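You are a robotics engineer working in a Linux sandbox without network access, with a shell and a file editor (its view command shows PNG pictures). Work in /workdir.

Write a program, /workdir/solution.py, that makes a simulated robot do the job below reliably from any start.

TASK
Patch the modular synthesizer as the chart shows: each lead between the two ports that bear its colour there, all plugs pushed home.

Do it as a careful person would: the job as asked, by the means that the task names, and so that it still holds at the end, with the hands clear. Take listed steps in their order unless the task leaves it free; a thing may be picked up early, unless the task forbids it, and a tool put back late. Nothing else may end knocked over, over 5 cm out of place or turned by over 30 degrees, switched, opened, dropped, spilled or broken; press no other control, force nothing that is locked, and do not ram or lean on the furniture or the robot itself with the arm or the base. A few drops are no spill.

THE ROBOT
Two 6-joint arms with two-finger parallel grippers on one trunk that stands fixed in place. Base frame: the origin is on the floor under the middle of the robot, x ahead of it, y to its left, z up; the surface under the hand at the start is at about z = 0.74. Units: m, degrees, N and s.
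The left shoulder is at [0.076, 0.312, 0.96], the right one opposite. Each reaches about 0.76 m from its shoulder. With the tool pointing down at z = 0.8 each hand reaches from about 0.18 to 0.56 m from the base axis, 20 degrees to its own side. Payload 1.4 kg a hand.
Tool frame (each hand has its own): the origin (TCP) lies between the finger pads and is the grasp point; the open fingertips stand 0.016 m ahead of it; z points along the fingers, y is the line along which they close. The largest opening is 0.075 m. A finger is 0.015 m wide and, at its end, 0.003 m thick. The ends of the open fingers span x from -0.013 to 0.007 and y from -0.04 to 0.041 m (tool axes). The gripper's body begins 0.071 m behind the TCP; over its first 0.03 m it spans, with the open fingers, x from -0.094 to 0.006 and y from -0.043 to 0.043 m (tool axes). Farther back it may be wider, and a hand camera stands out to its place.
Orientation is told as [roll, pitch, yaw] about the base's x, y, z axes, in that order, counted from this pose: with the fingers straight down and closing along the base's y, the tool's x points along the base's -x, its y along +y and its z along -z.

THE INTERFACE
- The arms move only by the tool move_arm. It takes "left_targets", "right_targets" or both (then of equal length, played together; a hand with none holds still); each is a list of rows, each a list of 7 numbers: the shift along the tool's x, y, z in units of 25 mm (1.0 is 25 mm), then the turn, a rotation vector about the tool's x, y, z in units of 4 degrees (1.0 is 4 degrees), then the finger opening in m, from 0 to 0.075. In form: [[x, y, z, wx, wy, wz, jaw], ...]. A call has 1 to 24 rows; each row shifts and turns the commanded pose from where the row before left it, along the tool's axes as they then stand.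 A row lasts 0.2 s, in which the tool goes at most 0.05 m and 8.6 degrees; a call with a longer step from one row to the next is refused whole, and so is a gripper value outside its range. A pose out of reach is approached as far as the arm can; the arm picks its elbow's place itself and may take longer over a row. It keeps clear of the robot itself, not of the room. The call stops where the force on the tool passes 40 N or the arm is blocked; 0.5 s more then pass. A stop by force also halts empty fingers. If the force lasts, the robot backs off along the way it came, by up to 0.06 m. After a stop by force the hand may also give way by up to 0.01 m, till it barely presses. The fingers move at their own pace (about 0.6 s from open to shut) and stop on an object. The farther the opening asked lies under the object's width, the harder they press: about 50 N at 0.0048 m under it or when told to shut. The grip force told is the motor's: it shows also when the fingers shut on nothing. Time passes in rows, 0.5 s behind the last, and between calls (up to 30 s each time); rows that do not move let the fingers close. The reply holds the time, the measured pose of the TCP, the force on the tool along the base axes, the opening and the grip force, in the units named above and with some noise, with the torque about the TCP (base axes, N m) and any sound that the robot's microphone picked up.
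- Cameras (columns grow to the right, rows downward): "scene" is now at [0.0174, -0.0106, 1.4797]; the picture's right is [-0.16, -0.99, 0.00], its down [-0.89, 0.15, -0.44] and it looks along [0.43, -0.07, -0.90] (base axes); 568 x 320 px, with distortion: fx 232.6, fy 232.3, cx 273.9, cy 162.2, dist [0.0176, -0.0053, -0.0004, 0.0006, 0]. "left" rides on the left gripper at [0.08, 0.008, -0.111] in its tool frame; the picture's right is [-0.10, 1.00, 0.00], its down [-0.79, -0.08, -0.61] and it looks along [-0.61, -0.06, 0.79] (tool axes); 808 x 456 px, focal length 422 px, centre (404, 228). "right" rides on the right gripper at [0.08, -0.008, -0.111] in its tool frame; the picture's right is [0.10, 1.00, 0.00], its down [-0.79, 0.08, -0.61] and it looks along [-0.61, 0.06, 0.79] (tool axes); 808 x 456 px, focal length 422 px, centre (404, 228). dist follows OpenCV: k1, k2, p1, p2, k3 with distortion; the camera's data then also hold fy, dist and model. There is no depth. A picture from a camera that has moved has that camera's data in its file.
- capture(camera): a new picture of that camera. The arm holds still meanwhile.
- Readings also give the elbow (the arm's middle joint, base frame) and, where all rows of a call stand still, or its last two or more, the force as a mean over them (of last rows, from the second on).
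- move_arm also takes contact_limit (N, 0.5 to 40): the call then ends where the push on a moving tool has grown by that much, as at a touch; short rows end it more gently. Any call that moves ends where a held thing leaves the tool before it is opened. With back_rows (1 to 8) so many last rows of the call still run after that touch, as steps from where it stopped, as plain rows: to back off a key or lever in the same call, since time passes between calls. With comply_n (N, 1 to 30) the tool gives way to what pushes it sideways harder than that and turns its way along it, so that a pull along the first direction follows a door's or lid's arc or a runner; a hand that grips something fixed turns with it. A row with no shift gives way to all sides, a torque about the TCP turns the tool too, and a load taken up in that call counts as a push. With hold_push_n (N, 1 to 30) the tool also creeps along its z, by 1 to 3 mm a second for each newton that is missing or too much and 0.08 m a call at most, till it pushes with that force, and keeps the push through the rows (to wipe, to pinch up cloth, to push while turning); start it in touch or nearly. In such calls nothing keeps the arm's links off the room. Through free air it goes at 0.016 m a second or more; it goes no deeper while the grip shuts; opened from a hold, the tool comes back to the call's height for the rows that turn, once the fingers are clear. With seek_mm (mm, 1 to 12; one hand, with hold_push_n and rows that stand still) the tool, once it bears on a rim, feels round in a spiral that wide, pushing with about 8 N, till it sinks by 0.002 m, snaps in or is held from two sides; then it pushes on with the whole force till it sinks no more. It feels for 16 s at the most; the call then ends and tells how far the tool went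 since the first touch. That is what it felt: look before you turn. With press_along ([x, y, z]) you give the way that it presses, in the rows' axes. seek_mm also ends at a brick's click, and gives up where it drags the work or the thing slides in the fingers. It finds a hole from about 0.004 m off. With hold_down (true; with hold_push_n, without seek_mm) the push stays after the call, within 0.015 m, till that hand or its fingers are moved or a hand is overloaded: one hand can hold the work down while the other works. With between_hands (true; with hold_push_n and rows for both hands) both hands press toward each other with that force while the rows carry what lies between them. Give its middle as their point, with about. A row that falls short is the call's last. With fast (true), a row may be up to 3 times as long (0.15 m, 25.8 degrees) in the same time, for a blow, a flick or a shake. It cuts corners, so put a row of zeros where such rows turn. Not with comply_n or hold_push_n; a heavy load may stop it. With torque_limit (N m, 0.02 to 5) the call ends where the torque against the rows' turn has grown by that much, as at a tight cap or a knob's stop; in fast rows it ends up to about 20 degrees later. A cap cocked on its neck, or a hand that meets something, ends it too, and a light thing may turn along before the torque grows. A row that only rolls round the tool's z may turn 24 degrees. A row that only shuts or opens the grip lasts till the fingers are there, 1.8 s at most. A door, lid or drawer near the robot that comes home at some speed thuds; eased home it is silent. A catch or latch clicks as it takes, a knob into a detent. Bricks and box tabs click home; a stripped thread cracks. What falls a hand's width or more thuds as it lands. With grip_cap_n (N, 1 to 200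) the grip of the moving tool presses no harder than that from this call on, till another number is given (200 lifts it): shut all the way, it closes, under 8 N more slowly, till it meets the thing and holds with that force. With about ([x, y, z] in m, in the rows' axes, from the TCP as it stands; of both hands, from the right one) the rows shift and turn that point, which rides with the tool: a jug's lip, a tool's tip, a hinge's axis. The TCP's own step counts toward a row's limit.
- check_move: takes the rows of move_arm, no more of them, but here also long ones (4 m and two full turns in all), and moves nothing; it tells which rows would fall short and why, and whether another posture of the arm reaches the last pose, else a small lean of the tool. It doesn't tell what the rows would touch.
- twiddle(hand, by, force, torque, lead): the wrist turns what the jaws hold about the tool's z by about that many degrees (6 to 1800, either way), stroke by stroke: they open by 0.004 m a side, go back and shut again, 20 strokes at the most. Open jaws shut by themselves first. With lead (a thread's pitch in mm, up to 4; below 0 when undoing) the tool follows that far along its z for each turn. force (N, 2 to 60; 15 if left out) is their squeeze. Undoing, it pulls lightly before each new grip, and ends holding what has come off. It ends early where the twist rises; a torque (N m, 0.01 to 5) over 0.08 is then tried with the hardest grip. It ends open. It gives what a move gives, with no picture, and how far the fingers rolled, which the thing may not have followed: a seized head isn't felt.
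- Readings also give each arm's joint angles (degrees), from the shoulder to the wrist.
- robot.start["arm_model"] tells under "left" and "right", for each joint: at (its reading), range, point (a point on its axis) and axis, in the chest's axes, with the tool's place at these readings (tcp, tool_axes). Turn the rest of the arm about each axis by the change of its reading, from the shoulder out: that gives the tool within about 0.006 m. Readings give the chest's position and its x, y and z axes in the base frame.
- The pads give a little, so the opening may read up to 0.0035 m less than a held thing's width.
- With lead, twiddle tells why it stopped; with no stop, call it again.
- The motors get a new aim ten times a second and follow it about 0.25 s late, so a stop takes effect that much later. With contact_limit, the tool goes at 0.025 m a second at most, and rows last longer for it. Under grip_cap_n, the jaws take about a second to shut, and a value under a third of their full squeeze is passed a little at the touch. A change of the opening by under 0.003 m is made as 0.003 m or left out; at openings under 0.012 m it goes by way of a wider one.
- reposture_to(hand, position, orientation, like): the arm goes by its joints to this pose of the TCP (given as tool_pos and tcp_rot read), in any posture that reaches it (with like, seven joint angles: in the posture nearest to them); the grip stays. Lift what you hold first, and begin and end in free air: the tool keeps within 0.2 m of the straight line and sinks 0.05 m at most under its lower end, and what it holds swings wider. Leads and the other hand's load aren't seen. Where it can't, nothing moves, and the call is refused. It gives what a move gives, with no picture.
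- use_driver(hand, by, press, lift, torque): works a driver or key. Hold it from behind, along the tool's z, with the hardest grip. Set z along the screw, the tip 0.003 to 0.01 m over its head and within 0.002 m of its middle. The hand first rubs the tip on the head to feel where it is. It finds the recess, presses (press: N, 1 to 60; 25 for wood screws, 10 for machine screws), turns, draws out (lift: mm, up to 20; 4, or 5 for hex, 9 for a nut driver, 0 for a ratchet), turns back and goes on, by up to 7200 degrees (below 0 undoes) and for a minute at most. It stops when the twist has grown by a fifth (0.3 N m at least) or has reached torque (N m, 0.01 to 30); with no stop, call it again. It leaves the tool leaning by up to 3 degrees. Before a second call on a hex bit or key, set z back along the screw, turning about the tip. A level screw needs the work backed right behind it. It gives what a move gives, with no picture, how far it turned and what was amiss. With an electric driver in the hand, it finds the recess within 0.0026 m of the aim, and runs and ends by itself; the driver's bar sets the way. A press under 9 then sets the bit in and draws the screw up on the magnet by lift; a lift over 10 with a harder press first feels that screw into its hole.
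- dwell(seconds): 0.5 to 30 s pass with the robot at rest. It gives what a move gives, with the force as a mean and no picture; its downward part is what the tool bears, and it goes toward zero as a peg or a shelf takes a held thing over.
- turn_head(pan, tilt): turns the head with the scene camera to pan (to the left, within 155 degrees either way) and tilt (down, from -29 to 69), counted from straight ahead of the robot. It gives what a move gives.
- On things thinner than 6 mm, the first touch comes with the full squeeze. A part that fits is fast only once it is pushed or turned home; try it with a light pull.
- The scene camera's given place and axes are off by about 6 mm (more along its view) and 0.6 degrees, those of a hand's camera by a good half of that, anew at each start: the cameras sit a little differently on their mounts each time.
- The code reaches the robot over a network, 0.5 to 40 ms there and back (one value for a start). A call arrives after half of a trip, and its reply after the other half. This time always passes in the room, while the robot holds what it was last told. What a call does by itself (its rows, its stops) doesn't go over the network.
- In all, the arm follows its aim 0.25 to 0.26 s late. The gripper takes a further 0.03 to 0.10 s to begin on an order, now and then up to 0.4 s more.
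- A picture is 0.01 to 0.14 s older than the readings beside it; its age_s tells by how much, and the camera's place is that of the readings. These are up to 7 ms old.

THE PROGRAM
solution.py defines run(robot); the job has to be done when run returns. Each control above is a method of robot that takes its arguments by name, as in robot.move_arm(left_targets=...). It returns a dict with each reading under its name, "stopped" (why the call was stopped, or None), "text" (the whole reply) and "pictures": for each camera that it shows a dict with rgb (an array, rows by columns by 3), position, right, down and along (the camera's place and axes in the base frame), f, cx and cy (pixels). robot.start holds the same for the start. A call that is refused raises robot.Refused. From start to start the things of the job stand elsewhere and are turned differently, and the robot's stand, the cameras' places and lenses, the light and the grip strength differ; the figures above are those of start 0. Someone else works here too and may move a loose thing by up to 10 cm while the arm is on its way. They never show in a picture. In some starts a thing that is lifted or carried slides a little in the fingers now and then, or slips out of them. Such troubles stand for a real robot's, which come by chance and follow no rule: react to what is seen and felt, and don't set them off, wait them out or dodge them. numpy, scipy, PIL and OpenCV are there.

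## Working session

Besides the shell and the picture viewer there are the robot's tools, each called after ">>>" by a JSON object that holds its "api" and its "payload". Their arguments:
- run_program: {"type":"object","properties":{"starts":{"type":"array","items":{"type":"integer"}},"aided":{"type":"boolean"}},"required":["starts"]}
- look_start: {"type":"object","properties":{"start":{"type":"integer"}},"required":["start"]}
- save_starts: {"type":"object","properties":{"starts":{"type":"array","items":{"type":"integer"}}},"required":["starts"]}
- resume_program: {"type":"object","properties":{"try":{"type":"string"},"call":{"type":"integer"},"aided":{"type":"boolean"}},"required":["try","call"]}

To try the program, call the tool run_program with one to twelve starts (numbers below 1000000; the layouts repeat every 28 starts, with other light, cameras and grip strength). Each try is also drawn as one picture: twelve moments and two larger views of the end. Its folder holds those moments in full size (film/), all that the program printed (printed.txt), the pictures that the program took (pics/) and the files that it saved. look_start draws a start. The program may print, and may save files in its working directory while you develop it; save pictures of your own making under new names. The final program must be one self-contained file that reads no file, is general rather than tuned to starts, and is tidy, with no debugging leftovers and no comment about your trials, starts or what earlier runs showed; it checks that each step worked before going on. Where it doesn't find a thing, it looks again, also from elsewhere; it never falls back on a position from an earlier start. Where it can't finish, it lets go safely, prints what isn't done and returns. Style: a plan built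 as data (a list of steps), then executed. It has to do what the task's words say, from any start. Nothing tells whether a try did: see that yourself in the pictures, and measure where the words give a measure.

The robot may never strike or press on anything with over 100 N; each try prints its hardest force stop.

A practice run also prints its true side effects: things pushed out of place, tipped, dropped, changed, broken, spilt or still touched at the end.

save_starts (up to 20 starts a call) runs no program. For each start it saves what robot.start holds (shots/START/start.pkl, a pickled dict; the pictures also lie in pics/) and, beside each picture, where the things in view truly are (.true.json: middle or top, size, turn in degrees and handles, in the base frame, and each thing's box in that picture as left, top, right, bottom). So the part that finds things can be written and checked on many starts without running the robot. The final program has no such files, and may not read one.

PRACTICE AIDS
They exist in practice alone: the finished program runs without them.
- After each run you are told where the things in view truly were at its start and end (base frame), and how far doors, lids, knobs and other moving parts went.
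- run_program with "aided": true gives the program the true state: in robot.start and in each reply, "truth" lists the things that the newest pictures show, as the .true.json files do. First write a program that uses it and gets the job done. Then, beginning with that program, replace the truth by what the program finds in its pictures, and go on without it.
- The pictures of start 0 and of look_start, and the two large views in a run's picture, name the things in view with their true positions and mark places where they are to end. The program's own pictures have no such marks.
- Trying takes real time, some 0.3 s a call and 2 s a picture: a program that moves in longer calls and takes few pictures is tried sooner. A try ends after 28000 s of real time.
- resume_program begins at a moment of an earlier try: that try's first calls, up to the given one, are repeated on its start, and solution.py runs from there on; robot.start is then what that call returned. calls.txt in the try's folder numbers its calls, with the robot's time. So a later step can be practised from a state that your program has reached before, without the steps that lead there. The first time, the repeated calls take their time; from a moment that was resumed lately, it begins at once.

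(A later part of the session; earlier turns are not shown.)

```bash
cd /workdir && cat src/c_arm.py src/d_plug.py
```

```text
# ---------------------------------------------------------------- the arms' true geometry

FINGER_TIP = np.array([0.006, 0.0013, 0.016])      # the corner that the camera sees, beyond half the opening
LINK_MASSES = (1.0, 1.0, 0.45, 0.4, 0.9)
SAG_PER_NM = np.radians([0, 0.05, 0.05, 0.3, 0.6, 0])


class Linkage:
    """One arm's joints. The true angles differ from the read ones by offsets and by sag."""

    def __init__(self, start, hand):
        model = start['arm_model'][hand]
        chest = frame(np.array(start['chest axes']).T, start['chest position'])
        self.used = [i for i, axis in enumerate(model['axis']) if np.linalg.norm(axis) > 0.5]
        self.rest = np.radians(model['at'])[self.used]
        self.limits = np.radians(model['range'])[self.used]
        self.pivots = apply(chest, np.array(model['point'])[self.used])
        self.axes = np.array([unit(chest[:3, :3] @ model['axis'][i]) for i in self.used])
        axes = Rotation.from_matrix(np.array(model['tool_axes']).T).as_matrix()
        self.tool = chest @ frame(axes, model['tcp'])
        self.camera = inverse(tool_pose(start, hand)) @ View(start['pictures'][hand]).told
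        self.offsets, self.mount, self.base = np.zeros((3, 6))

    def seat(self):
        """How the whole arm truly stands off its told place."""
        return frame(p=self.pivots[0]) @ nudge(self.base) @ frame(p=-self.pivots[0])

    def chain(self, q, seat=np.eye(4)):
        R, t, pivots, axes = seat[:3, :3], seat[:3, 3], [], []
        for pivot, axis, angle in zip(self.pivots, self.axes, q - self.rest):
            pivots.append(R @ pivot + t)
            axes.append(R @ axis)
            R = R @ turn(axis * angle)
            t = pivots[-1] - R @ pivot
        return frame(R, t) @ self.tool, np.array(pivots), np.array(axes)

    def sag(self, q):
        tool, pivots, axes = self.chain(q)
        centres = np.array([(pivots[1] + pivots[2]) / 2, (pivots[2] + pivots[3]) / 2, pivots[3], pivots[4],
                            apply(tool, (-0.04, 0, -0.1))])
        weights = np.outer(LINK_MASSES, -9.8 * UP)
        borne = np.array([2, 3, 3, 4, 6])[None] > np.arange(6)[:, None]
        moments = np.cross(centres[None] - pivots[:, None], weights[None]) * borne[..., None]
        return SAG_PER_NM * np.einsum('jmk,jk->j', moments, axes)

    def solve(self, pose, q):
        """Joint angles near q for a tool pose, whether or not they are in range; None if there are none."""
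        for _ in range(40):
            tool, pivots, axes = self.chain(q)
            error = np.r_[pose[:3, 3] - tool[:3, 3], 0.2 * rotvec(pose[:3, :3] @ tool[:3, :3].T)]
            if np.abs(error).max() < 2e-5:
                return q
            J = np.vstack([np.cross(axes, tool[:3, 3] - pivots).T, 0.2 * axes.T])
            step = np.linalg.solve(J.T @ J + 1e-6 * np.eye(6), J.T @ error)
            q = np.clip(q + step * min(1, 0.5 / np.abs(step).max()), self.limits[:, 0] - 0.5, self.limits[:, 1] + 0.5)
        return None

    def angles_for(self, true_pose, q):
        """The angles that are read when the tool truly has this pose."""
        pose = inverse(self.seat()) @ true_pose
        for seed in (q, *(np.r_[q[:5], roll] for roll in (0, -1.5, 1.5))):
            found = self.solve(pose, seed)
            if found is not None:
                return found - self.offsets - self.sag(found)
        return None

    def true_pose(self, q):
        return self.chain(q + self.offsets + self.sag(q), self.seat())[0]

    def camera_in_tool(self):
        return self.camera @ nudge(self.mount)

    def slack(self, q):
        """Degrees left to the nearest joint limit."""
        if q is None:
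            return -90.0
        return np.degrees(np.minimum(q - self.limits[:, 0], self.limits[:, 1] - q).min())


def find_finger_tips(views, camera, opening):
    """The pixels of both open fingertips, from pictures of one hand with different backgrounds."""
    lightest = np.max([v.rgb.max(2) / np.percentile(v.gray, 80) for v in views], 0).astype(np.float32)
    tips = []
    for side in (-1, 1):
        corner = (FINGER_TIP + (0, opening / 2, 0)) * (1, side, 1)
        expected = views[0].pixels(apply(inverse(camera), corner))
        grid = np.stack(np.meshgrid(np.arange(-32, 32, 0.25), np.arange(-30, 55, 0.25)), -1) + expected
        patch = sample(lightest, grid)
        dark = (patch < (np.percentile(patch[-60:], 15) + np.percentile(patch[:60], 30)) / 2).astype(np.uint8)
        _, labels = cv2.connectedComponents(dark)
        finger = labels == np.bincount(labels[-1], weights=dark[-1]).argmax()
        top = np.flatnonzero(finger.sum(1) >= 8)[0]
        cap = np.flatnonzero(finger[top + 10])
        if top < 4 or not 8 < len(cap) < 60:
            return None
        tips.append((corner, np.array([grid[0, cap, 0].mean(), grid[top, 0, 1]])))
    return tips


def twist_columns(points, pivots, axes):
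    """How points move per radian about each axis: shape (points, 3, axes)."""
    return np.cross(axes[None], points[:, None] - pivots[None]).transpose(0, 2, 1)


def motion_columns(points, pose):
    """How points move with a small shift and turn along the axes of a pose: shape (points, 3, 6)."""
    shifts = np.broadcast_to(pose[:3, :3], (len(points), 3, 3))
    return np.concatenate([shifts, twist_columns(points, np.tile(pose[:3, 3], (3, 1)), pose[:3, :3].T)], 2)


class Calibration:
    """Fits the arms' joint offsets, seats and camera mounts, and the panel's pose, to all sightings of the panel."""
    ARM_SPREAD = np.r_[np.radians([0.4, 0.4, 0.4, 3, 3, 3]), [0.003] * 3, np.radians([0.3] * 3),
                       [0.002] * 3, np.radians([0.6] * 3)]
    PANEL_SPREAD = np.r_[0.008, 0.008, 0.0005, np.radians([0.1, 0.1, 2])]

    def __init__(self, linkages):
        self.linkages = linkages
        self.sightings, self.tips = [], {hand: [] for hand in HANDS}
        self.rough, self.x = [], np.zeros(36)

    def place_panel(self, pose):
        """The panel stands at a new place, about here."""
        yaw = np.arctan2(pose[1, 0], pose[0, 0])
        self.rough.append(frame(turn(UP * yaw), (*pose[:2, 3], PANEL_Z)))
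        self.x = np.r_[self.x, np.zeros(6)]

    def panel(self, k=-1):
        return self.rough[k] @ nudge(self.x[36:].reshape(-1, 6)[k])

    def add(self, hand, q, in_camera, places):
        values, vectors = np.linalg.eigh(np.cov(places[:, :2].T))
        spokes = np.c_[(vectors * np.sqrt(2 * np.abs(values))).T, [0, 0]]
        points = places.mean(0) + np.vstack([spokes, -spokes])
        self.sightings.append((hand, q + self.linkages[hand].sag(q), len(self.rough) - 1,
                               points, apply(in_camera, points)))

    def equations(self):
        """Weighted linear equations (A, b) for a correction of all unknowns."""
        for hand, q, k, points, seen in self.sightings:
            link, first = self.linkages[hand], 18 * HANDS.index(hand)
            tool, pivots, axes = link.chain(q + link.offsets, link.seat())
            camera = tool @ link.camera_in_tool()
            seen, due = apply(camera, seen), apply(self.panel(k), points)
            A = np.zeros((len(points), 3, len(self.x)))
            A[..., first:first + 18] = np.concatenate([twist_columns(seen, pivots, axes), motion_columns(seen, camera),
                                                       motion_columns(seen, frame(p=link.pivots[0]))], 2)
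            A[..., 36 + 6 * k:42 + 6 * k] = -motion_columns(due, self.panel(k))
            scale = np.hypot(0.001, np.std(due - seen))
            yield A.reshape(-1, len(self.x)) / scale, (due - seen).ravel() / scale
        for hand, tips in self.tips.items():
            camera, first = self.linkages[hand].camera_in_tool(), 18 * HANDS.index(hand) + 6
            for corner, ray in tips:
                local = apply(inverse(camera), corner)
                across = np.c_[np.eye(2), -ray] / 0.0002
                A = np.zeros((2, len(self.x)))
                A[:, first:first + 6] = across @ motion_columns(local[None], frame())[0]
                yield A, across @ local

    def fit(self, rounds=3):
        weights = 1 / np.r_[self.ARM_SPREAD, self.ARM_SPREAD, np.tile(self.PANEL_SPREAD, len(self.rough))]
        for _ in range(rounds):
            As, bs = zip((np.diag(weights), -self.x * weights), *self.equations())
            A = np.vstack(As)
            self.x = self.x + np.linalg.solve(A.T @ A, A.T @ np.concatenate(bs))
            for hand, own in zip(HANDS, self.x[:36].reshape(2, 3, 6)):
                link = self.linkages[hand]
                link.offsets, link.mount, link.base = own


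# ---------------------------------------------------------------- plugs in pictures
# A plug is a pair (nose, way): the middle of the barrel's front face and the unit vector toward the pin's tip.
# A pair of arrays of them is a batch of guesses.

PIN, BARREL, RADIUS, PIN_RADIUS = 0.014, 0.026, 0.0055, 0.00175

# Hues are (log red/green, log green/blue) beside neutral grey, in full light and in shade.
LEAD_HUES = {'red': ((0.75, 0.02), (1.40, 0.30)), 'orange': ((0.47, 0.62), (0.70, 1.40)),
             'yellow': ((0.13, 0.88), (0.28, 1.50)), 'green': ((-0.45, 0.44), (-0.65, 0.85)),
             'blue': ((-0.29, -0.35), (-0.60, -0.50)), 'purple': ((0.27, -0.46), (0.50, -0.50)),
             'white': ((-0.01, 0.01), (0.09, 0.16))}
OTHER_HUES = {'wood': ((0.21, 0.38), (0.31, 0.56)), 'cheek': ((0.33, 0.20), (0.42, 0.26)),
              'oscillator': ((0.10, 0.47), (0.13, 0.62)), 'filter': ((-0.11, -0.05), (-0.14, -0.04)),
              'envelope': ((-0.07, 0.17), (-0.09, 0.26)), 'amplifier': ((0.16, 0.10), (0.24, 0.16)),
              'cloth': ((-0.50, 0.05), (-0.80, 0.10))}


def middle(plug):
    return plug[0] - plug[1] * BARREL / 2


def tip_of(plug):
    return plug[0] + plug[1] * PIN


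def carried(T, plug):
    return apply(T, plug[0]), plug[1] @ T[:3, :3].T


def hues(rgb):
    logs = np.log(np.asarray(rgb, np.float32) + 4)
    return logs[..., :2] - logs[..., 1:]


def likeness(view, colour):
    """How much each pixel looks like a lead of this colour, from 0 to 1."""
    if colour not in view.maps:
        rgb = cv2.GaussianBlur(view.rgb.astype(np.float32), (0, 0), 0.7)
        hue = hues(rgb) - view.cast

        def distance(ends):
            lit, span = np.float32(ends[0]), np.float32(np.subtract(*ends[::-1]))
            a, b = hue[..., 0] - lit[0], hue[..., 1] - lit[1]
            share = np.clip((a * span[0] + b * span[1]) / (span @ span), 0, 1)
            return cv2.magnitude(a - share * span[0], b - share * span[1])

        others = {**LEAD_HUES, **OTHER_HUES}
        near = distance(others.pop(colour))
        rival = np.min([distance(ends) for ends in others.values()], 0)
        like = np.clip(0.5 + 1.5 * (rival - near) / (rival + near + 0.06), 0, 1)
        view.maps[colour] = like * np.clip((rgb.max(2) - 20) / 20, 0, 1)
    return view.maps[colour]


def edge_field(view):
    """For each pixel, how clear an edge is there, as a vector at twice the angle of its normal."""
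    if 'edges' not in view.maps:
        rgb = cv2.GaussianBlur(view.rgb.astype(np.float32), (0, 0), 0.7)
        gx, gy = (cv2.Scharr(rgb, -1, *order) / 32 for order in ((1, 0), (0, 1)))
        xx, yy, xy = (gx * gx).mean(2), (gy * gy).mean(2), (gx * gy).mean(2)
        size = np.sqrt(xx + yy) + 1e-3
        usual = EA * cv2.GaussianBlur(size, (0, 0), ES) + EB * (cv2.GaussianBlur(view.gray, (0, 0), 4) + 30) + EC * size
        view.maps['edges'] = np.dstack([xx - yy, 2 * xy]) / (size * usual)[..., None]
    return view.maps['edges']
EA, EB, EC, ES = 1.2, 0.025, 0.5, 3


def colour_cast(view, panel):
    """The camera's colour cast, from the tints of the panel's modules."""
    offs = []
    for k, name in ((2, 'filter'), (3, 'envelope'), (4, 'amplifier')):
        spots = [(x, (4 - 2 * k) * PORT_PITCH + y, 0)
                 for x in (0.011, 0.014, 0.05, 0.054) for y in (-0.025, -0.004, 0.004, 0.025)]
        offs.append(np.median(hues(sample(view.rgb, view.project(apply(panel, spots)))), 0) - OTHER_HUES[name][0])
    return np.median(offs, 0).astype(np.float32)


def outline_table():
    """Points round a plug's outline: places, tangents, weights, and whether they border its coloured body. The axes
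    are: along the plug, across the line of sight, to the rim's foremost point, to its nearest, and forward as seen."""
    along, across, foremost, nearest, forward = np.eye(5)
    rows = []

    def arc(centre, radius, toward, angles, weight, on_body):
        for a in np.radians(np.r_[angles, np.negative(angles)]):
            rows.append((centre * along + radius * (np.sin(a) * across + np.cos(a) * toward),
                         np.cos(a) * across - np.sin(a) * toward, weight, on_body))

    for side in (1, -1):
        rows += [(-s * along + side * RADIUS * across, -side * along, 0.7, 1) for s in np.arange(0.002, BARREL, 0.0032)]
        rows += [(-(BARREL + s) * along + side * (0.0042 - 0.12 * s) * across, -side * along - 0.12 * across, 0.7, 1)
                 for s in (0.003, 0.006, 0.009)]
        rows += [(s * along + side * PIN_RADIUS * across, -side * along, 0.9, 0) for s in (0.0055, 0.0075, 0.0095, 0.0115)]
    arc(0, RADIUS, foremost, (27, 38, 50), 1.3, 1)
    arc(-BARREL, RADIUS, foremost, (122,), 1.5, 1)
    arc(-BARREL, RADIUS, nearest, (12, 35), 1.0, 0)
    arc(PIN - PIN_RADIUS, PIN_RADIUS, forward, (15, 50), 1.2, 0)
    return (np.float32(column) for column in zip(*rows))


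PLACES, TANGENTS, WEIGHTS, ON_BODY = outline_table()


def outlines(view, guesses):
    """The outlines of guessed plugs in a hand's picture: pixels, outward normals, and pixels per metre."""
    nose, way = (np.float32(part) for part in carried(inverse(view.pose), guesses))
    sight = unit(nose)
    facing = (way * sight).sum(1, keepdims=True)
    nearest = unit(facing * way - sight)
    axes = np.stack([way, unit(np.cross(way, sight)), np.where(facing < 0, -nearest, nearest), nearest,
                     unit(way - facing * sight)], 1)
    points, tangents = nose[:, None] + PLACES @ axes, TANGENTS @ axes
    depths = np.maximum(points[..., 2:], 0.02)
    xy = points[..., :2] / depths
    normals = unit((tangents[..., :2] - xy * tangents[..., 2:])[..., ::-1] * np.float32([-1, 1]))
    return xy * np.float32(view.f) + np.float32(view.c), normals, np.float32(view.f[0]) / depths


def agreement(view, colour, guesses):
    """How the picture bears out guessed plugs: the sums of (edges, their weights, colour, its weights)."""
    uv, normals, scale = outlines(view, guesses)
    free = sample(view.free, uv) * WEIGHTS
    field, like = sample(edge_field(view), uv), likeness(view, colour)
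    nx, ny = normals[..., 0], normals[..., 1]
    edges = field[..., 0] * (nx * nx - ny * ny) + field[..., 1] * 2 * nx * ny
    tint = sample(like, uv - normals * (scale * 0.0008 + 2.5)) - 0.6 * sample(like, uv + normals * (scale * 0.0008 + 1))
    return np.array([(edges * free).sum(1), free.sum(1), (tint * free) @ ON_BODY, free @ ON_BODY])


def plug_scores(views, colour, guesses):
    """How well guessed plugs agree with the pictures, up to about 1."""
    edges, edge_weights, tint, tint_weights = sum(agreement(view, colour, guesses) for view in views)
    return 0.65 * edges / (edge_weights + 4) + 0.45 * tint / (tint_weights + 4)


def scatter(plug, shifts, tilts, count, seed=0):
    """Guesses round a plug, the first being the plug itself. The rows of shifts and tilts are standard deviations."""
    draws = np.random.default_rng(seed).normal(size=(2, count, 3))
    draws[:, 0] = 0
    ways = unit(plug[1] + draws[1] @ tilts)
    return middle(plug) + draws[0] @ shifts + ways * BARREL / 2, ways


def pick(guesses, k):
    return guesses[0][k], guesses[1][k]


def climb(merit, plug, shifts, tilts, rounds=7, count=150):
    """Improves a plug by ever closer guesses round it: (merit, plug)."""
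    for k in range(rounds):
        guesses = scatter(plug, shifts * 0.72 ** k, tilts * 0.72 ** k, count, k)
        merits = merit(guesses)
        plug = pick(guesses, merits.argmax())
    return merits.max(), plug


def front_runners(merits, guesses, count, apart):
    """The best guesses whose ends lie apart from each other."""
    ends, merits = np.c_[tip_of(guesses), guesses[0] - guesses[1] * BARREL], merits.copy()
    for _ in range(count):
        k = merits.argmax()
        yield pick(guesses, k)
        merits[np.linalg.norm(ends - ends[k], axis=1) < apart] = -np.inf


def best_of(results):
    return max(results, key=lambda result: result[0])


def sight_axes(view, plug):
    """Unit vectors across the plug as the camera sees it, along it, and away from the camera."""
    away = unit(middle(plug) - view.pose[:3, 3])
    across = unit(np.cross(plug[1], away))
    return np.array([across, np.cross(away, across), away])


def spot_plugs(view, colour, level):
    """Likely plugs of a colour, taken to lie at about the height level(point): a list of (score, plug), best first."""
    if colour == 'white':
        pale = view.rgb.min(2)
        view.maps[colour] = likeness(view, colour) * np.float32(np.clip(4 * pale.astype(float) / (cv2.medianBlur(pale, 121) + 5.0) - 4.3, 0, 1))
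    thickness = cv2.distanceTransform(np.uint8(likeness(view, colour) > 0.5), cv2.DIST_L2, 5)
    headings, shifts = np.mgrid[0:2 * np.pi:np.pi / 36, 0.004:0.0221:0.0015].reshape(2, -1)
    ways = np.c_[np.cos(headings), np.sin(headings), 0 * headings]
    found = []
    for _ in range(40):
        _, depth, _, uv = cv2.minMaxLoc(thickness)
        if depth < 2.5:
            break
        cv2.circle(thickness, uv, int(max(depth * 1.5, 3)), 0, -1)
        point = view.on_level(uv, level(view.on_level(uv, PANEL_Z)))
        distance = apply(inverse(view.pose), point)[2]
        if distance < 0.05 or not 0.5 < depth * distance / (view.f[0] * RADIUS) < 1.7:
            continue

        def merit(guesses):
            off_level = ((middle(guesses)[:, 2] - point[2]) / 0.004) ** 2 + (guesses[1][:, 2] / 0.1) ** 2
            return plug_scores([view], colour, guesses) - 0.01 * off_level

        guesses = point + shifts[:, None] * ways, ways
        merits = merit(guesses)
        if merits.max() > 0.28:
            plug = pick(guesses, merits.argmax())
            found.append(climb(merit, plug, sight_axes(view, plug) * [[0.0006], [0.0012], [0.002]], np.diag([0.05, 0.05, 0.02])))
    distinct = []
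    for score, plug in sorted(found, key=lambda item: -item[0]):
        if all(np.linalg.norm(middle(plug) - middle(other)) > 0.016 for _, other in distinct):
            distinct.append((score, plug))
    return distinct


def find_hanging(view, colour, expected, spread):
    """The best hanging plug within some spreads (m, radians) of an expected one: (score, plug). Its size tells how far off it is."""
    def merit(guesses):
        doubts = np.c_[(middle(guesses) - middle(expected)) / spread[0], (guesses[1] - expected[1]) / spread[1]]
        return plug_scores([view], colour, guesses) - 0.02 * np.linalg.norm(doubts, axis=1)

    axes = sight_axes(view, expected)
    guesses = scatter(expected, axes * spread[0] * [[1.2], [0.7], [0.7]], axes * [[spread[1]], [0], [0]], int(1e6 * spread[0]))
    results = []
    for plug in front_runners(merit(guesses), guesses, 8, 0.005):
        axes = sight_axes(view, plug)
        results.append(climb(merit, plug, axes * [[0.001], [0.0015], [0.008]], axes * [[0.05], [0], [0.1]], 9))
    return best_of(results)


def mask_fingers(view, hands, point):
    """Notes where the hands (tool pose, opening) hide from the camera what lies as far off as the point."""
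    grid = np.stack(np.meshgrid(*(np.arange(0, n, 2) for n in view.size)), -1) + 0.5
    near = np.linalg.norm(grid - view.project(point), axis=2) < 130
    eye = view.pose[:3, 3]
    points = eye + view.rays(grid[near]) * apply(inverse(view.pose), point)[2]
    hidden = np.zeros(near.shape, bool)
    for tool, opening in hands:
        start, local = apply(inverse(tool), eye), apply(inverse(tool), points)
        x, y, z = np.float32(local[:, None] + np.linspace(0, 0.9, 40)[:, None] ** 2 * (start - local)[:, None]).T
        back, out = 0.017 - z, np.abs(y) - opening / 2
        finger = (back > 0) & (back < 0.09) & (x < 0.008) & (x > -0.008 - 0.55 * back) & (out > -0.001)
        body = (back > 0.08) & (back < 0.2) & (x < 0.012) & (x > -0.095) & (out < 0.045)
        hidden[near] |= (finger & (out < 0.005 + 0.33 * back) | body).any(0)
    view.free = view.frame_mask() * cv2.resize(np.float32(~hidden), tuple(view.size))


# ---------------------------------------------------------------- plugs in the fingers
# A hold is a plug in the tool frame. Its slant is the angle from the fingers' direction toward the hand's camera.

PAD = np.array([-0.004, 0.0, 0.012])        # the middle of the pads' contact with a plug that was picked off a surface
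DEEP_PAD = np.array([-0.0035, 0.0, 0.010])  # the same for a plug that was taken in the air


def hold_at(slant, ahead=0.015, pad=PAD):
    way = np.array([np.sin(np.radians(slant)), 0, np.cos(np.radians(slant))])
    return pad + way * ahead, way


def slant_of(hold):
    return np.degrees(np.arctan2(hold[1][0], hold[1][2]))


def grip_of(hold):
    """How far the nose stands ahead of the pads' middle, and how far the plug's axis passes outside of it."""
    offset = hold[0] - PAD
    return offset @ hold[1], offset @ (-hold[1][2], 0, hold[1][0])


def firmly_held(hold, slants, leeway=0.0):
    ahead, outside = grip_of(hold)
    return (slants[0] <= slant_of(hold) <= slants[1]
            and abs(ahead - 0.0165) < 0.0065 + leeway and abs(outside + 0.001) < 0.0075 + leeway)


def swivelled(hold, slant):
    """The hold after the plug has turned between the pads to this slant."""
    ahead = grip_of(hold)[0]
    return hold_at(slant, ahead, hold[0] - hold[1] * ahead)


def fit_hold(views, colour, tool, hold, spread):
    """The hold that the views show, within some spreads (m, degrees) of an expected one: (score, hold)."""
    slide, swing = spread[0], np.radians(spread[1])

    def merit(holds):
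        doubts = np.c_[(middle(holds) - middle(hold) * (1, 0, 1)) / (slide, 0.0007, slide),
                       (holds[1] - hold[1] * (1, 0, 1)) / (swing, 0.015, swing)]
        return plug_scores(views, colour, carried(tool, holds)) - 0.03 * np.linalg.norm(doubts, axis=1)

    guesses = scatter(hold, np.diag([slide, 0.0003, slide]) * 1.3, np.diag([swing, 0, swing]) * 1.3, 6000)
    return best_of(climb(merit, start, np.diag([0.0007, 0.0004, 0.0007]), np.diag([0.04, 0.01, 0.04]))
                   for start in front_runners(merit(guesses), guesses, 5, 0.003))


def gripping(plug, hold, heading):
    """The tool pose that has the plug in this hold, with the fingers pointing as nearly along heading as can be."""
    def axes(way, toward):
        side = unit(np.cross(way, toward))
        return np.c_[way, side, np.cross(way, side)]

    R = axes(plug[1], heading) @ axes(hold[1], (-hold[1][2], 0, hold[1][0])).T
    return frame(R, plug[0] - R @ hold[0])


def picking(plug, hold):
    """The tool pose that picks up a lying plug in this hold."""
    return gripping((plug[0], unit(plug[1] * (1, 1, 0))), hold, -UP * np.sign(hold[1][0]))
```

```bash
cd /workdir && cat src/e_chart.py src/f_rig.py
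```

```text
# ---------------------------------------------------------------- the chart
# Chart frame: like the panel's, of which the chart's diagram is an enlargement; the card leans back.

CHART_SCALE, CHART_LEAN, CHART_FOOT = 1.25, np.radians(60), 0.146
CARD = np.array([(-0.135, -0.205, -0.03), (0.162, 0.205, 0.0)])
DOT_HUES = {'red': (0.98, 0.08), 'orange': (0.53, 0.82), 'yellow': (0.13, 1.05), 'green': (-0.53, 0.45),
            'blue': (-0.42, -0.45), 'purple': (0.27, -0.54)}


def chart_pose(x, y, yaw):
    axes = turn(UP * yaw) @ turn((0, -CHART_LEAN, 0))
    return frame(axes, np.array([x, y, TABLE_Z]) + axes[:, 0] * CHART_FOOT)


def chart_sketch(points):
    """The rough look of the chart's diagram, whatever its leads are."""
    x, y = points[..., 0] / CHART_SCALE, points[..., 1] / CHART_SCALE
    rgb = np.empty(x.shape + (3,), np.float32)
    rgb[:] = (220, 212, 190)
    inset = np.minimum(0.065 - abs(x - 0.040), 5 * PORT_PITCH - abs(y))
    rgb[inset > 0] = MODULE_TINTS[np.clip((2.5 - y / (2 * PORT_PITCH)).astype(int), 0, 4)][inset > 0]
    rgb[abs(inset) < 0.0012] = 60
    return rgb


def find_chart(view):
    """The best match of the chart's sketch in a picture: (score, chart pose)."""
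    sheet, stamp = Sheet(-0.11, 0.22, -0.42, 0.42, 0.003), Sheet(-0.039, 0.141, -0.201, 0.201, 0.003)
    sketch = cv2.GaussianBlur(opponent(chart_sketch(stamp.points)), (0, 0), 1.0) * np.float32([0.5, 1, 1])
    colours = opponent(cv2.GaussianBlur(view.rgb, (0, 0), 1.5)) * np.float32([0.5, 1, 1])

    def match(x, yaw):
        pose = chart_pose(x, 0, yaw)
        look = sheet.draw(view, colours, inverse(view.pose) @ pose)[0]
        _, score, _, (col, row) = cv2.minMaxLoc(cv2.matchTemplate(look, sketch, cv2.TM_CCOEFF_NORMED))
        return score, x, yaw, pose @ frame(p=(*(sheet.place((row, col)) - stamp.origin), 0))

    best = (-1.0, 0.54, 0.0, None)
    for spans in ((0.12, 0.45), (0.04, 0.15), (0.012, 0.05)):
        best = max((match(best[1] + a * spans[0], best[2] + b * spans[1])
                    for a in np.linspace(-1, 1, 5) for b in np.linspace(-1, 1, 5)), key=lambda m: m[0])
    return best[0], best[3]


def stood_on_table(chart, eye):
    """The chart moved along the line of sight till its foot is on the table."""
    sight = chart[:3, 3] - eye
    return frame(p=sight * (chart_pose(0, 0, 0)[2, 3] - chart[2, 3]) / min(sight[2], -0.1)) @ chart


def read_dots(view, chart):
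    """The chart's leads as {colour: two ports}, or None unless each colour marks just two."""
    sheet = Sheet(-0.03, 0.075, -0.2, 0.2, 0.001)
    rgb, seen = sheet.draw(view, view.rgb, inverse(view.pose) @ chart)
    look = opponent(rgb)
    disc = cv2.getStructuringElement(cv2.MORPH_ELLIPSE, (13, 13)).astype(np.float32)
    rim = cv2.getStructuringElement(cv2.MORPH_ELLIPSE, (21, 21)).astype(np.float32)
    rim -= np.pad(cv2.getStructuringElement(cv2.MORPH_ELLIPSE, (17, 17)), 2)
    standing_out = np.linalg.norm(cv2.filter2D(look, -1, disc / disc.sum()) - cv2.filter2D(look, -1, rim / rim.sum()), axis=2)
    places = np.array(list(PORTS.values()))[:, :2] * CHART_SCALE
    shifts, skews = np.mgrid[-8:9, -8:9].reshape(2, -1).T * sheet.pitch, np.mgrid[-4:5, -4:5].reshape(2, -1).T * 0.008
    cells = sheet.index(places + shifts[:, None, None] + skews[:, None] * places[:, 1:]).reshape(-1, len(PORTS), 2)
    fits = np.sqrt(standing_out[cells[..., 0], cells[..., 1]]).sum(1)
    leads = {}
    for port, (row, col) in zip(PORTS, cells[fits.argmax()]):
        if not seen[row, col]:
            return None
        dot = rgb[row - 6:row + 7, col - 6:col + 7][disc > 0]
        light = dot.max(1) / np.percentile(rgb[row - 12:row + 13, col - 12:col + 13].max(2), 70)
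        hue = hues(dot) - view.cast
        tinted = np.linalg.norm(hue, axis=1) > 0.3
        nearest = np.linalg.norm(hue[:, None] - list(DOT_HUES.values()), axis=2).argmin(1)
        votes = {name: (tinted & (nearest == k)).sum() for k, name in enumerate(DOT_HUES)}
        votes.update({'white': (~tinted & (light > 0.8)).sum(), 'black': (~tinted & (light < 0.45)).sum()})
        colour = max(votes, key=votes.get)
        LOG('   dot', port, sorted(((int(n), c) for c, n in votes.items()), reverse=True)[:2])
        if colour != 'black':
            leads.setdefault(colour, []).append(port)
    if leads and all(len(ports) == 2 for ports in leads.values()):
        return {colour: tuple(sorted(leads[colour], key=lambda port: port[::-1])) for colour in LEAD_HUES if colour in leads}
    return None


# ---------------------------------------------------------------- moving and looking

OPEN = 0.075
# Balls (x, y, z, radius) that cover a hand behind its fingertips, in its tool frame.
HAND_BALLS = np.array([(-0.008, 0, -0.018, 0.020), (-0.022, 0, -0.048, 0.034), (-0.044, 0, -0.088, 0.056),
                       (-0.044, 0, -0.135, 0.045), (-0.055, 0, -0.185, 0.050), (0.086, 0, -0.120, 0.032),
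                       (0.030, 0, -0.135, 0.022)])
BALL_RADII = np.r_[HAND_BALLS[:, 3], [0.048] * 9]
BASE_PLATE = np.array([(-0.3, -0.5, 0.78), (0.155, 0.5, 0.86)])
HEAD_POST = np.array([(-0.1, -0.04, 0.78), (0.06, 0.04, 1.5)])
CASE = np.array([(-0.030, -0.165, -0.048), (0.109, 0.165, 0.0)])
PATCH_FIELD = np.array([(-0.006, -0.143, 0.0), (0.082, 0.143, 0.036)])


class Trouble(Exception):
    """A step did not work."""


def lifted(pose, height):
    return frame(p=UP * height) @ pose


def compass(degrees):
    return np.array([np.cos(np.radians(degrees)), np.sin(np.radians(degrees)), 0])


def box_distance(box, points):
    beyond = np.maximum(box[0] - points, points - box[1])
    return np.linalg.norm(np.maximum(beyond, 0), axis=-1) + np.minimum(beyond.max(-1), 0)


def balls(tool, pivots, axes):
    """The centres of the balls that cover a hand and its arm."""
    motor = pivots[4] + 0.012 * axes[4] * np.sign(axes[4] @ (pivots[4] - pivots[5]))
    return np.vstack([apply(tool, HAND_BALLS[:, :3]), motor, np.linspace(pivots[3], pivots[2], 5),
                      np.linspace(pivots[2], pivots[1], 4)[1:]])


class Hand:
    """One arm, moved and read in true poses."""

    def __init__(self, rig, name):
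        self.rig, self.name = rig, name
        self.side = 1 if name == 'left' else -1
        self.link = Linkage(rig.robot.start, name)
        self.commanded = self.told
        self.jaw = min(self.width, OPEN)
        self.held = None            # the plug in the fingers, in the tool frame
        self.cast = np.array([0.03, 0.08], np.float32)

    @property
    def other(self):
        return self.rig.hands[self.name == 'left']

    @property
    def told(self):
        return tool_pose(self.rig.reply, self.name)

    @property
    def q(self):
        rounded = np.radians(self.rig.reply[self.name + '_joint angles'])[self.link.used]
        q = self.link.solve(self.told, rounded)
        return rounded if q is None else q

    @property
    def pose(self):
        return self.link.true_pose(self.q)

    @property
    def width(self):
        return self.rig.reply[self.name + '_gripper_width']

    def angles(self, pose, spare=1.0):
        """The joint angles for a pose, or None if they come within spare degrees of a limit."""
        q = self.link.angles_for(pose, self.q)
        return q if self.link.slack(q) >= spare else None

    def rows(self, poses):
        """The rows of move_arm that lead the commanded pose through these poses, as they are read."""
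        steps = [inverse(a) @ b for a, b in zip([self.commanded] + poses, poses)]
        return [[float(v) for v in (*step[:3, 3] / 0.025, *np.degrees(rotvec(step[:3, :3])) / 4, self.jaw)]
                for step in steps]

    def send(self, rows, **options):
        return self.rig.call('move_arm', **{self.name + '_targets': rows}, **options)

    def resync(self):
        self.commanded = self.told

    def go(self, *poses, **options):
        return self.rig.move({self: poses}, **options)

    def shift(self, by, step=0.01, **options):
        """Shifts the commanded pose in a straight line. Tells whether it got there without a stop."""
        n = int(np.linalg.norm(by) / step) + 1
        return self.rig.play({self: [frame(p=np.asarray(by) * (k + 1) / n) @ self.commanded for k in range(n)]}, **options)

    def settle(self, pose, within=0.0007, tries=4):
        """Works the rest of the error out against the joints' friction."""
        for _ in range(tries):
            error = pose[:3, 3] - self.pose[:3, 3]
            LOG('   settle', np.round(error * 1000, 1), round(gap(pose, self.pose)[1], 1))
            if np.linalg.norm(error) < within:
                break
            self.shift(error)

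    def grip(self, jaw, **options):
        self.jaw = jaw
        self.send([[0, 0, 0, 0, 0, 0, jaw]], **options)

    def look(self):
        view = self.rig.picture(self.name)
        view.pose, view.cast = self.pose @ self.link.camera_in_tool(), self.cast
        return view

    def aimed_at(self, point, distance, bearing, dip):
        """The tool pose whose camera sees the point, from a bearing and down by dip (degrees), clear of the fingers."""
        axes = tool_axes(0, dip - 64, bearing)
        return frame(axes, point - axes @ (self.link.camera[:3, 3] + distance * np.array([-0.44, 0, 0.90])))


class Rig:
    """The robot, with what it has learnt about itself and about the room."""

    def __init__(self, robot):
        self.robot, self.reply = robot, robot.start
        self.hands = [Hand(self, name) for name in HANDS]
        self.calibration = Calibration({hand.name: hand.link for hand in self.hands})
        self.panel = Panel()
        self.chart = chart_pose(0.50, 0.0, 0.0)
        self.calibrated = False

    def call(self, control, **arguments):
        self.reply = getattr(self.robot, control)(**arguments)
        return self.reply

    def picture(self, camera):
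        return View(self.robot.capture(camera=camera)['pictures'][camera])

    def clearance(self, angles, alone=False):
        """The least room (m) round the arms that have these joint angles; an arm left out stays where it is."""
        true, told = {}, {}
        for hand in self.hands:
            link, q = hand.link, angles[hand] if hand in angles else hand.q
            true[hand], told[hand] = balls(*link.chain(q + link.offsets, link.seat())), balls(*link.chain(q))
        rooms = [(np.linalg.norm(a[:, None] - b[None], axis=2) - BALL_RADII[:, None] - BALL_RADII).min()
                 for a, b in (true.values(), told.values()) if not alone]
        for hand in angles:
            centres = true[hand]
            distances = [centres[:, 2] - TABLE_Z, box_distance(CARD, apply(inverse(self.chart), centres)) - 0.01]
            distances += [box_distance(box, c) for box in (BASE_PLATE, HEAD_POST) for c in (centres, told[hand])]
            if self.calibration.rough:
                local = apply(inverse(self.calibration.panel()), centres)
                distances += [box_distance(CASE, local), box_distance(PATCH_FIELD, local) + (np.arange(len(local)) < 2)]
            margins = np.min(distances, 0) - BALL_RADII
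            rooms.append(margins[:-2].min())
        return min(rooms)

    def choose(self, options, room=0.008, spare=6.0, alone=False, index=False):
        """The first of the options {hand: pose} that is in reach and clear, else the clearest."""
        best = (-0.004, None)
        for k, option in enumerate(options):
            angles = {hand: hand.angles(pose, spare) for hand, pose in option.items()}
            if all(q is not None for q in angles.values()):
                clearance = self.clearance(angles, alone)
                if clearance > best[0]:
                    best = (clearance, k if index else option)
                if clearance >= room:
                    break
        if best[1] is None:
            raise Trouble('no pose in reach is clear')
        return best[1]

    def play(self, paths, **options):
        """Leads the commanded poses along paths {hand: poses}. Tells whether they got through without a stop."""
        for first in range(0, max(map(len, paths.values())), 24):
            parts = {hand: poses[first:first + 24] for hand, poses in paths.items()}
            reply = self.call('move_arm', **{hand.name + '_targets': hand.rows(part) for hand, part in parts.items()},
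                              **options)
            for hand, part in parts.items():
                hand.commanded = hand.told if reply['stopped'] else part[-1]
            if reply['stopped']:
                self.check_holds()
                return False
        self.check_holds()
        return True

    def squeeze(self, hands, newtons):
        self.call('move_arm', **{hand.name + '_targets': [[0.0] * 7] for hand in hands}, grip_cap_n=newtons)

    def check_holds(self):
        lost = [hand for hand in self.hands if hand.held is not None and hand.width < 0.006]
        for hand in lost:
            hand.held = None
        if lost:
            raise Trouble('a plug has slipped out')

    def joint_paths(self, goals):
        """Closely spaced joint angles {hand: angles} from the commanded poses through goals {hand: poses}."""
        paths = {}
        for hand, poses in goals.items():
            start = hand.link.solve(hand.commanded, hand.q)
            stops = [hand.q if start is None else start] + [hand.angles(pose) for pose in poses]
            if any(q is None for q in stops):
                return None
            paths[hand] = np.vstack([stops[:1]] + [np.linspace(a, b, 13)[1:] for a, b in zip(stops, stops[1:])])
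        return paths

    def move(self, goals, step=0.035, spin=7.5, **options):
        """Moves the hands through goals {hand: poses}, by their joints. Only a call with options may stop early."""
        paths = self.joint_paths(goals)
        if paths is None:
            raise Trouble('a pose is out of reach')
        tools = [[hand.link.chain(q)[0] for q in path] for hand, path in paths.items()]
        costs = np.max([[np.max(np.divide(gap(a, b), (step, spin))) for a, b in zip(t, t[1:])] for t in tools], 0)
        along = np.r_[0, np.cumsum(costs + 1e-9)]
        marks = np.linspace(0, along[-1], int(along[-1]) + 2)[1:]
        done = self.play({hand: [hand.link.chain(q)[0] for q in interp1d(along, path, axis=0)(marks)]
                          for hand, path in paths.items()}, **options)
        if options:
            return done
        misses = np.array([gap(hand.commanded, hand.told) for hand in goals])
        LOG('   arrived', np.round(misses * [1000, 1], 1).tolist())
        for hand, (distance, angle) in zip(goals, misses):
            if distance > 0.007 or angle > 2.5:
                hand.resync()
        if not done or (misses > (0.025, 10)).any():
            raise Trouble('a move was stopped or fell short')
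        return True

    def travel(self, goals, **pace):
        """Moves the hands to goals {hand: pose} by the lowest way that is clear."""
        best, starts = (-np.inf, None), {hand: hand.pose for hand in goals}
        rest = {hand: hand.q for hand in self.hands if hand not in goals}
        for up, down in ((0, 0), (0.06, 0), (0, 0.06), (0.06, 0.06), (0.12, 0.06), (0.06, 0.12), (0.12, 0.12), (0.2, 0.2)):
            route = {hand: [lifted(starts[hand], up)] * bool(up) + [lifted(goal, down)] * bool(down) + [goal]
                     for hand, goal in goals.items()}
            paths = self.joint_paths(route)
            if paths is None:
                continue
            rooms = [self.clearance({**rest, **dict(zip(paths, qs))}) for qs in list(zip(*paths.values()))[::2]]
            room = min(rooms) - min(rooms[0], rooms[-1], 0.02)
            best = max(best, (room, route), key=lambda item: item[0])
            if room > -0.002:
                break
        LOG('   travel', round(best[0], 3), best[1] and [len(r) for r in best[1].values()])
        if best[0] < -0.03:
            raise Trouble('there is no clear way')
        self.move(best[1], **pace)

    def sight_panel(self, hand, view, guess=None):
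        """Finds the panel in a hand's picture and learns from it. Gives the panel's pose as that hand has to take
        it, and sets the picture's pose by the panel; or gives None."""
        expected = inverse(view.pose) @ (self.calibration.panel() if guess is None else guess)
        found = self.panel.locate(view, expected, self.calibrated and guess is None)
        if found is None:
            LOG('   panel', hand.name, 'not found')
            return None
        in_camera, places = found
        if not self.panel.learnt:
            self.panel.learn(view, in_camera)
        seen = hand.pose @ hand.link.camera_in_tool() @ in_camera
        if self.calibrated and np.linalg.norm(apply(seen - self.calibration.panel(), places), axis=1).mean() > 0.006:
            LOG('   PANEL MOVED', np.round(seen[:3, 3], 4))
            self.calibration.place_panel(seen)
        self.calibration.add(hand.name, hand.q, in_camera, places)
        self.calibration.fit()
        view.pose = self.calibration.panel() @ inverse(in_camera)
        LOG('   panel', hand.name, len(places), np.round(gap(view.pose @ inverse(hand.link.camera_in_tool()), hand.pose) * np.array([1000, 1]), 1))
        return hand.pose @ hand.link.camera_in_tool() @ in_camera

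    def sight_with_both(self, views):
        """sight_panel for pictures {hand: view}, of which one at least has to show the panel."""
        panels = {hand: self.sight_panel(hand, view) for hand, view in views.items()}
        if all(panel is None for panel in panels.values()):
            panels = {hand: self.sight_panel(hand, view, find_panel_roughly(view)[1]) for hand, view in views.items()}
        if all(panel is None for panel in panels.values()):
            raise Trouble('the panel is not to be seen')
        return {hand: self.calibration.panel() if panel is None else panel for hand, panel in panels.items()}
```

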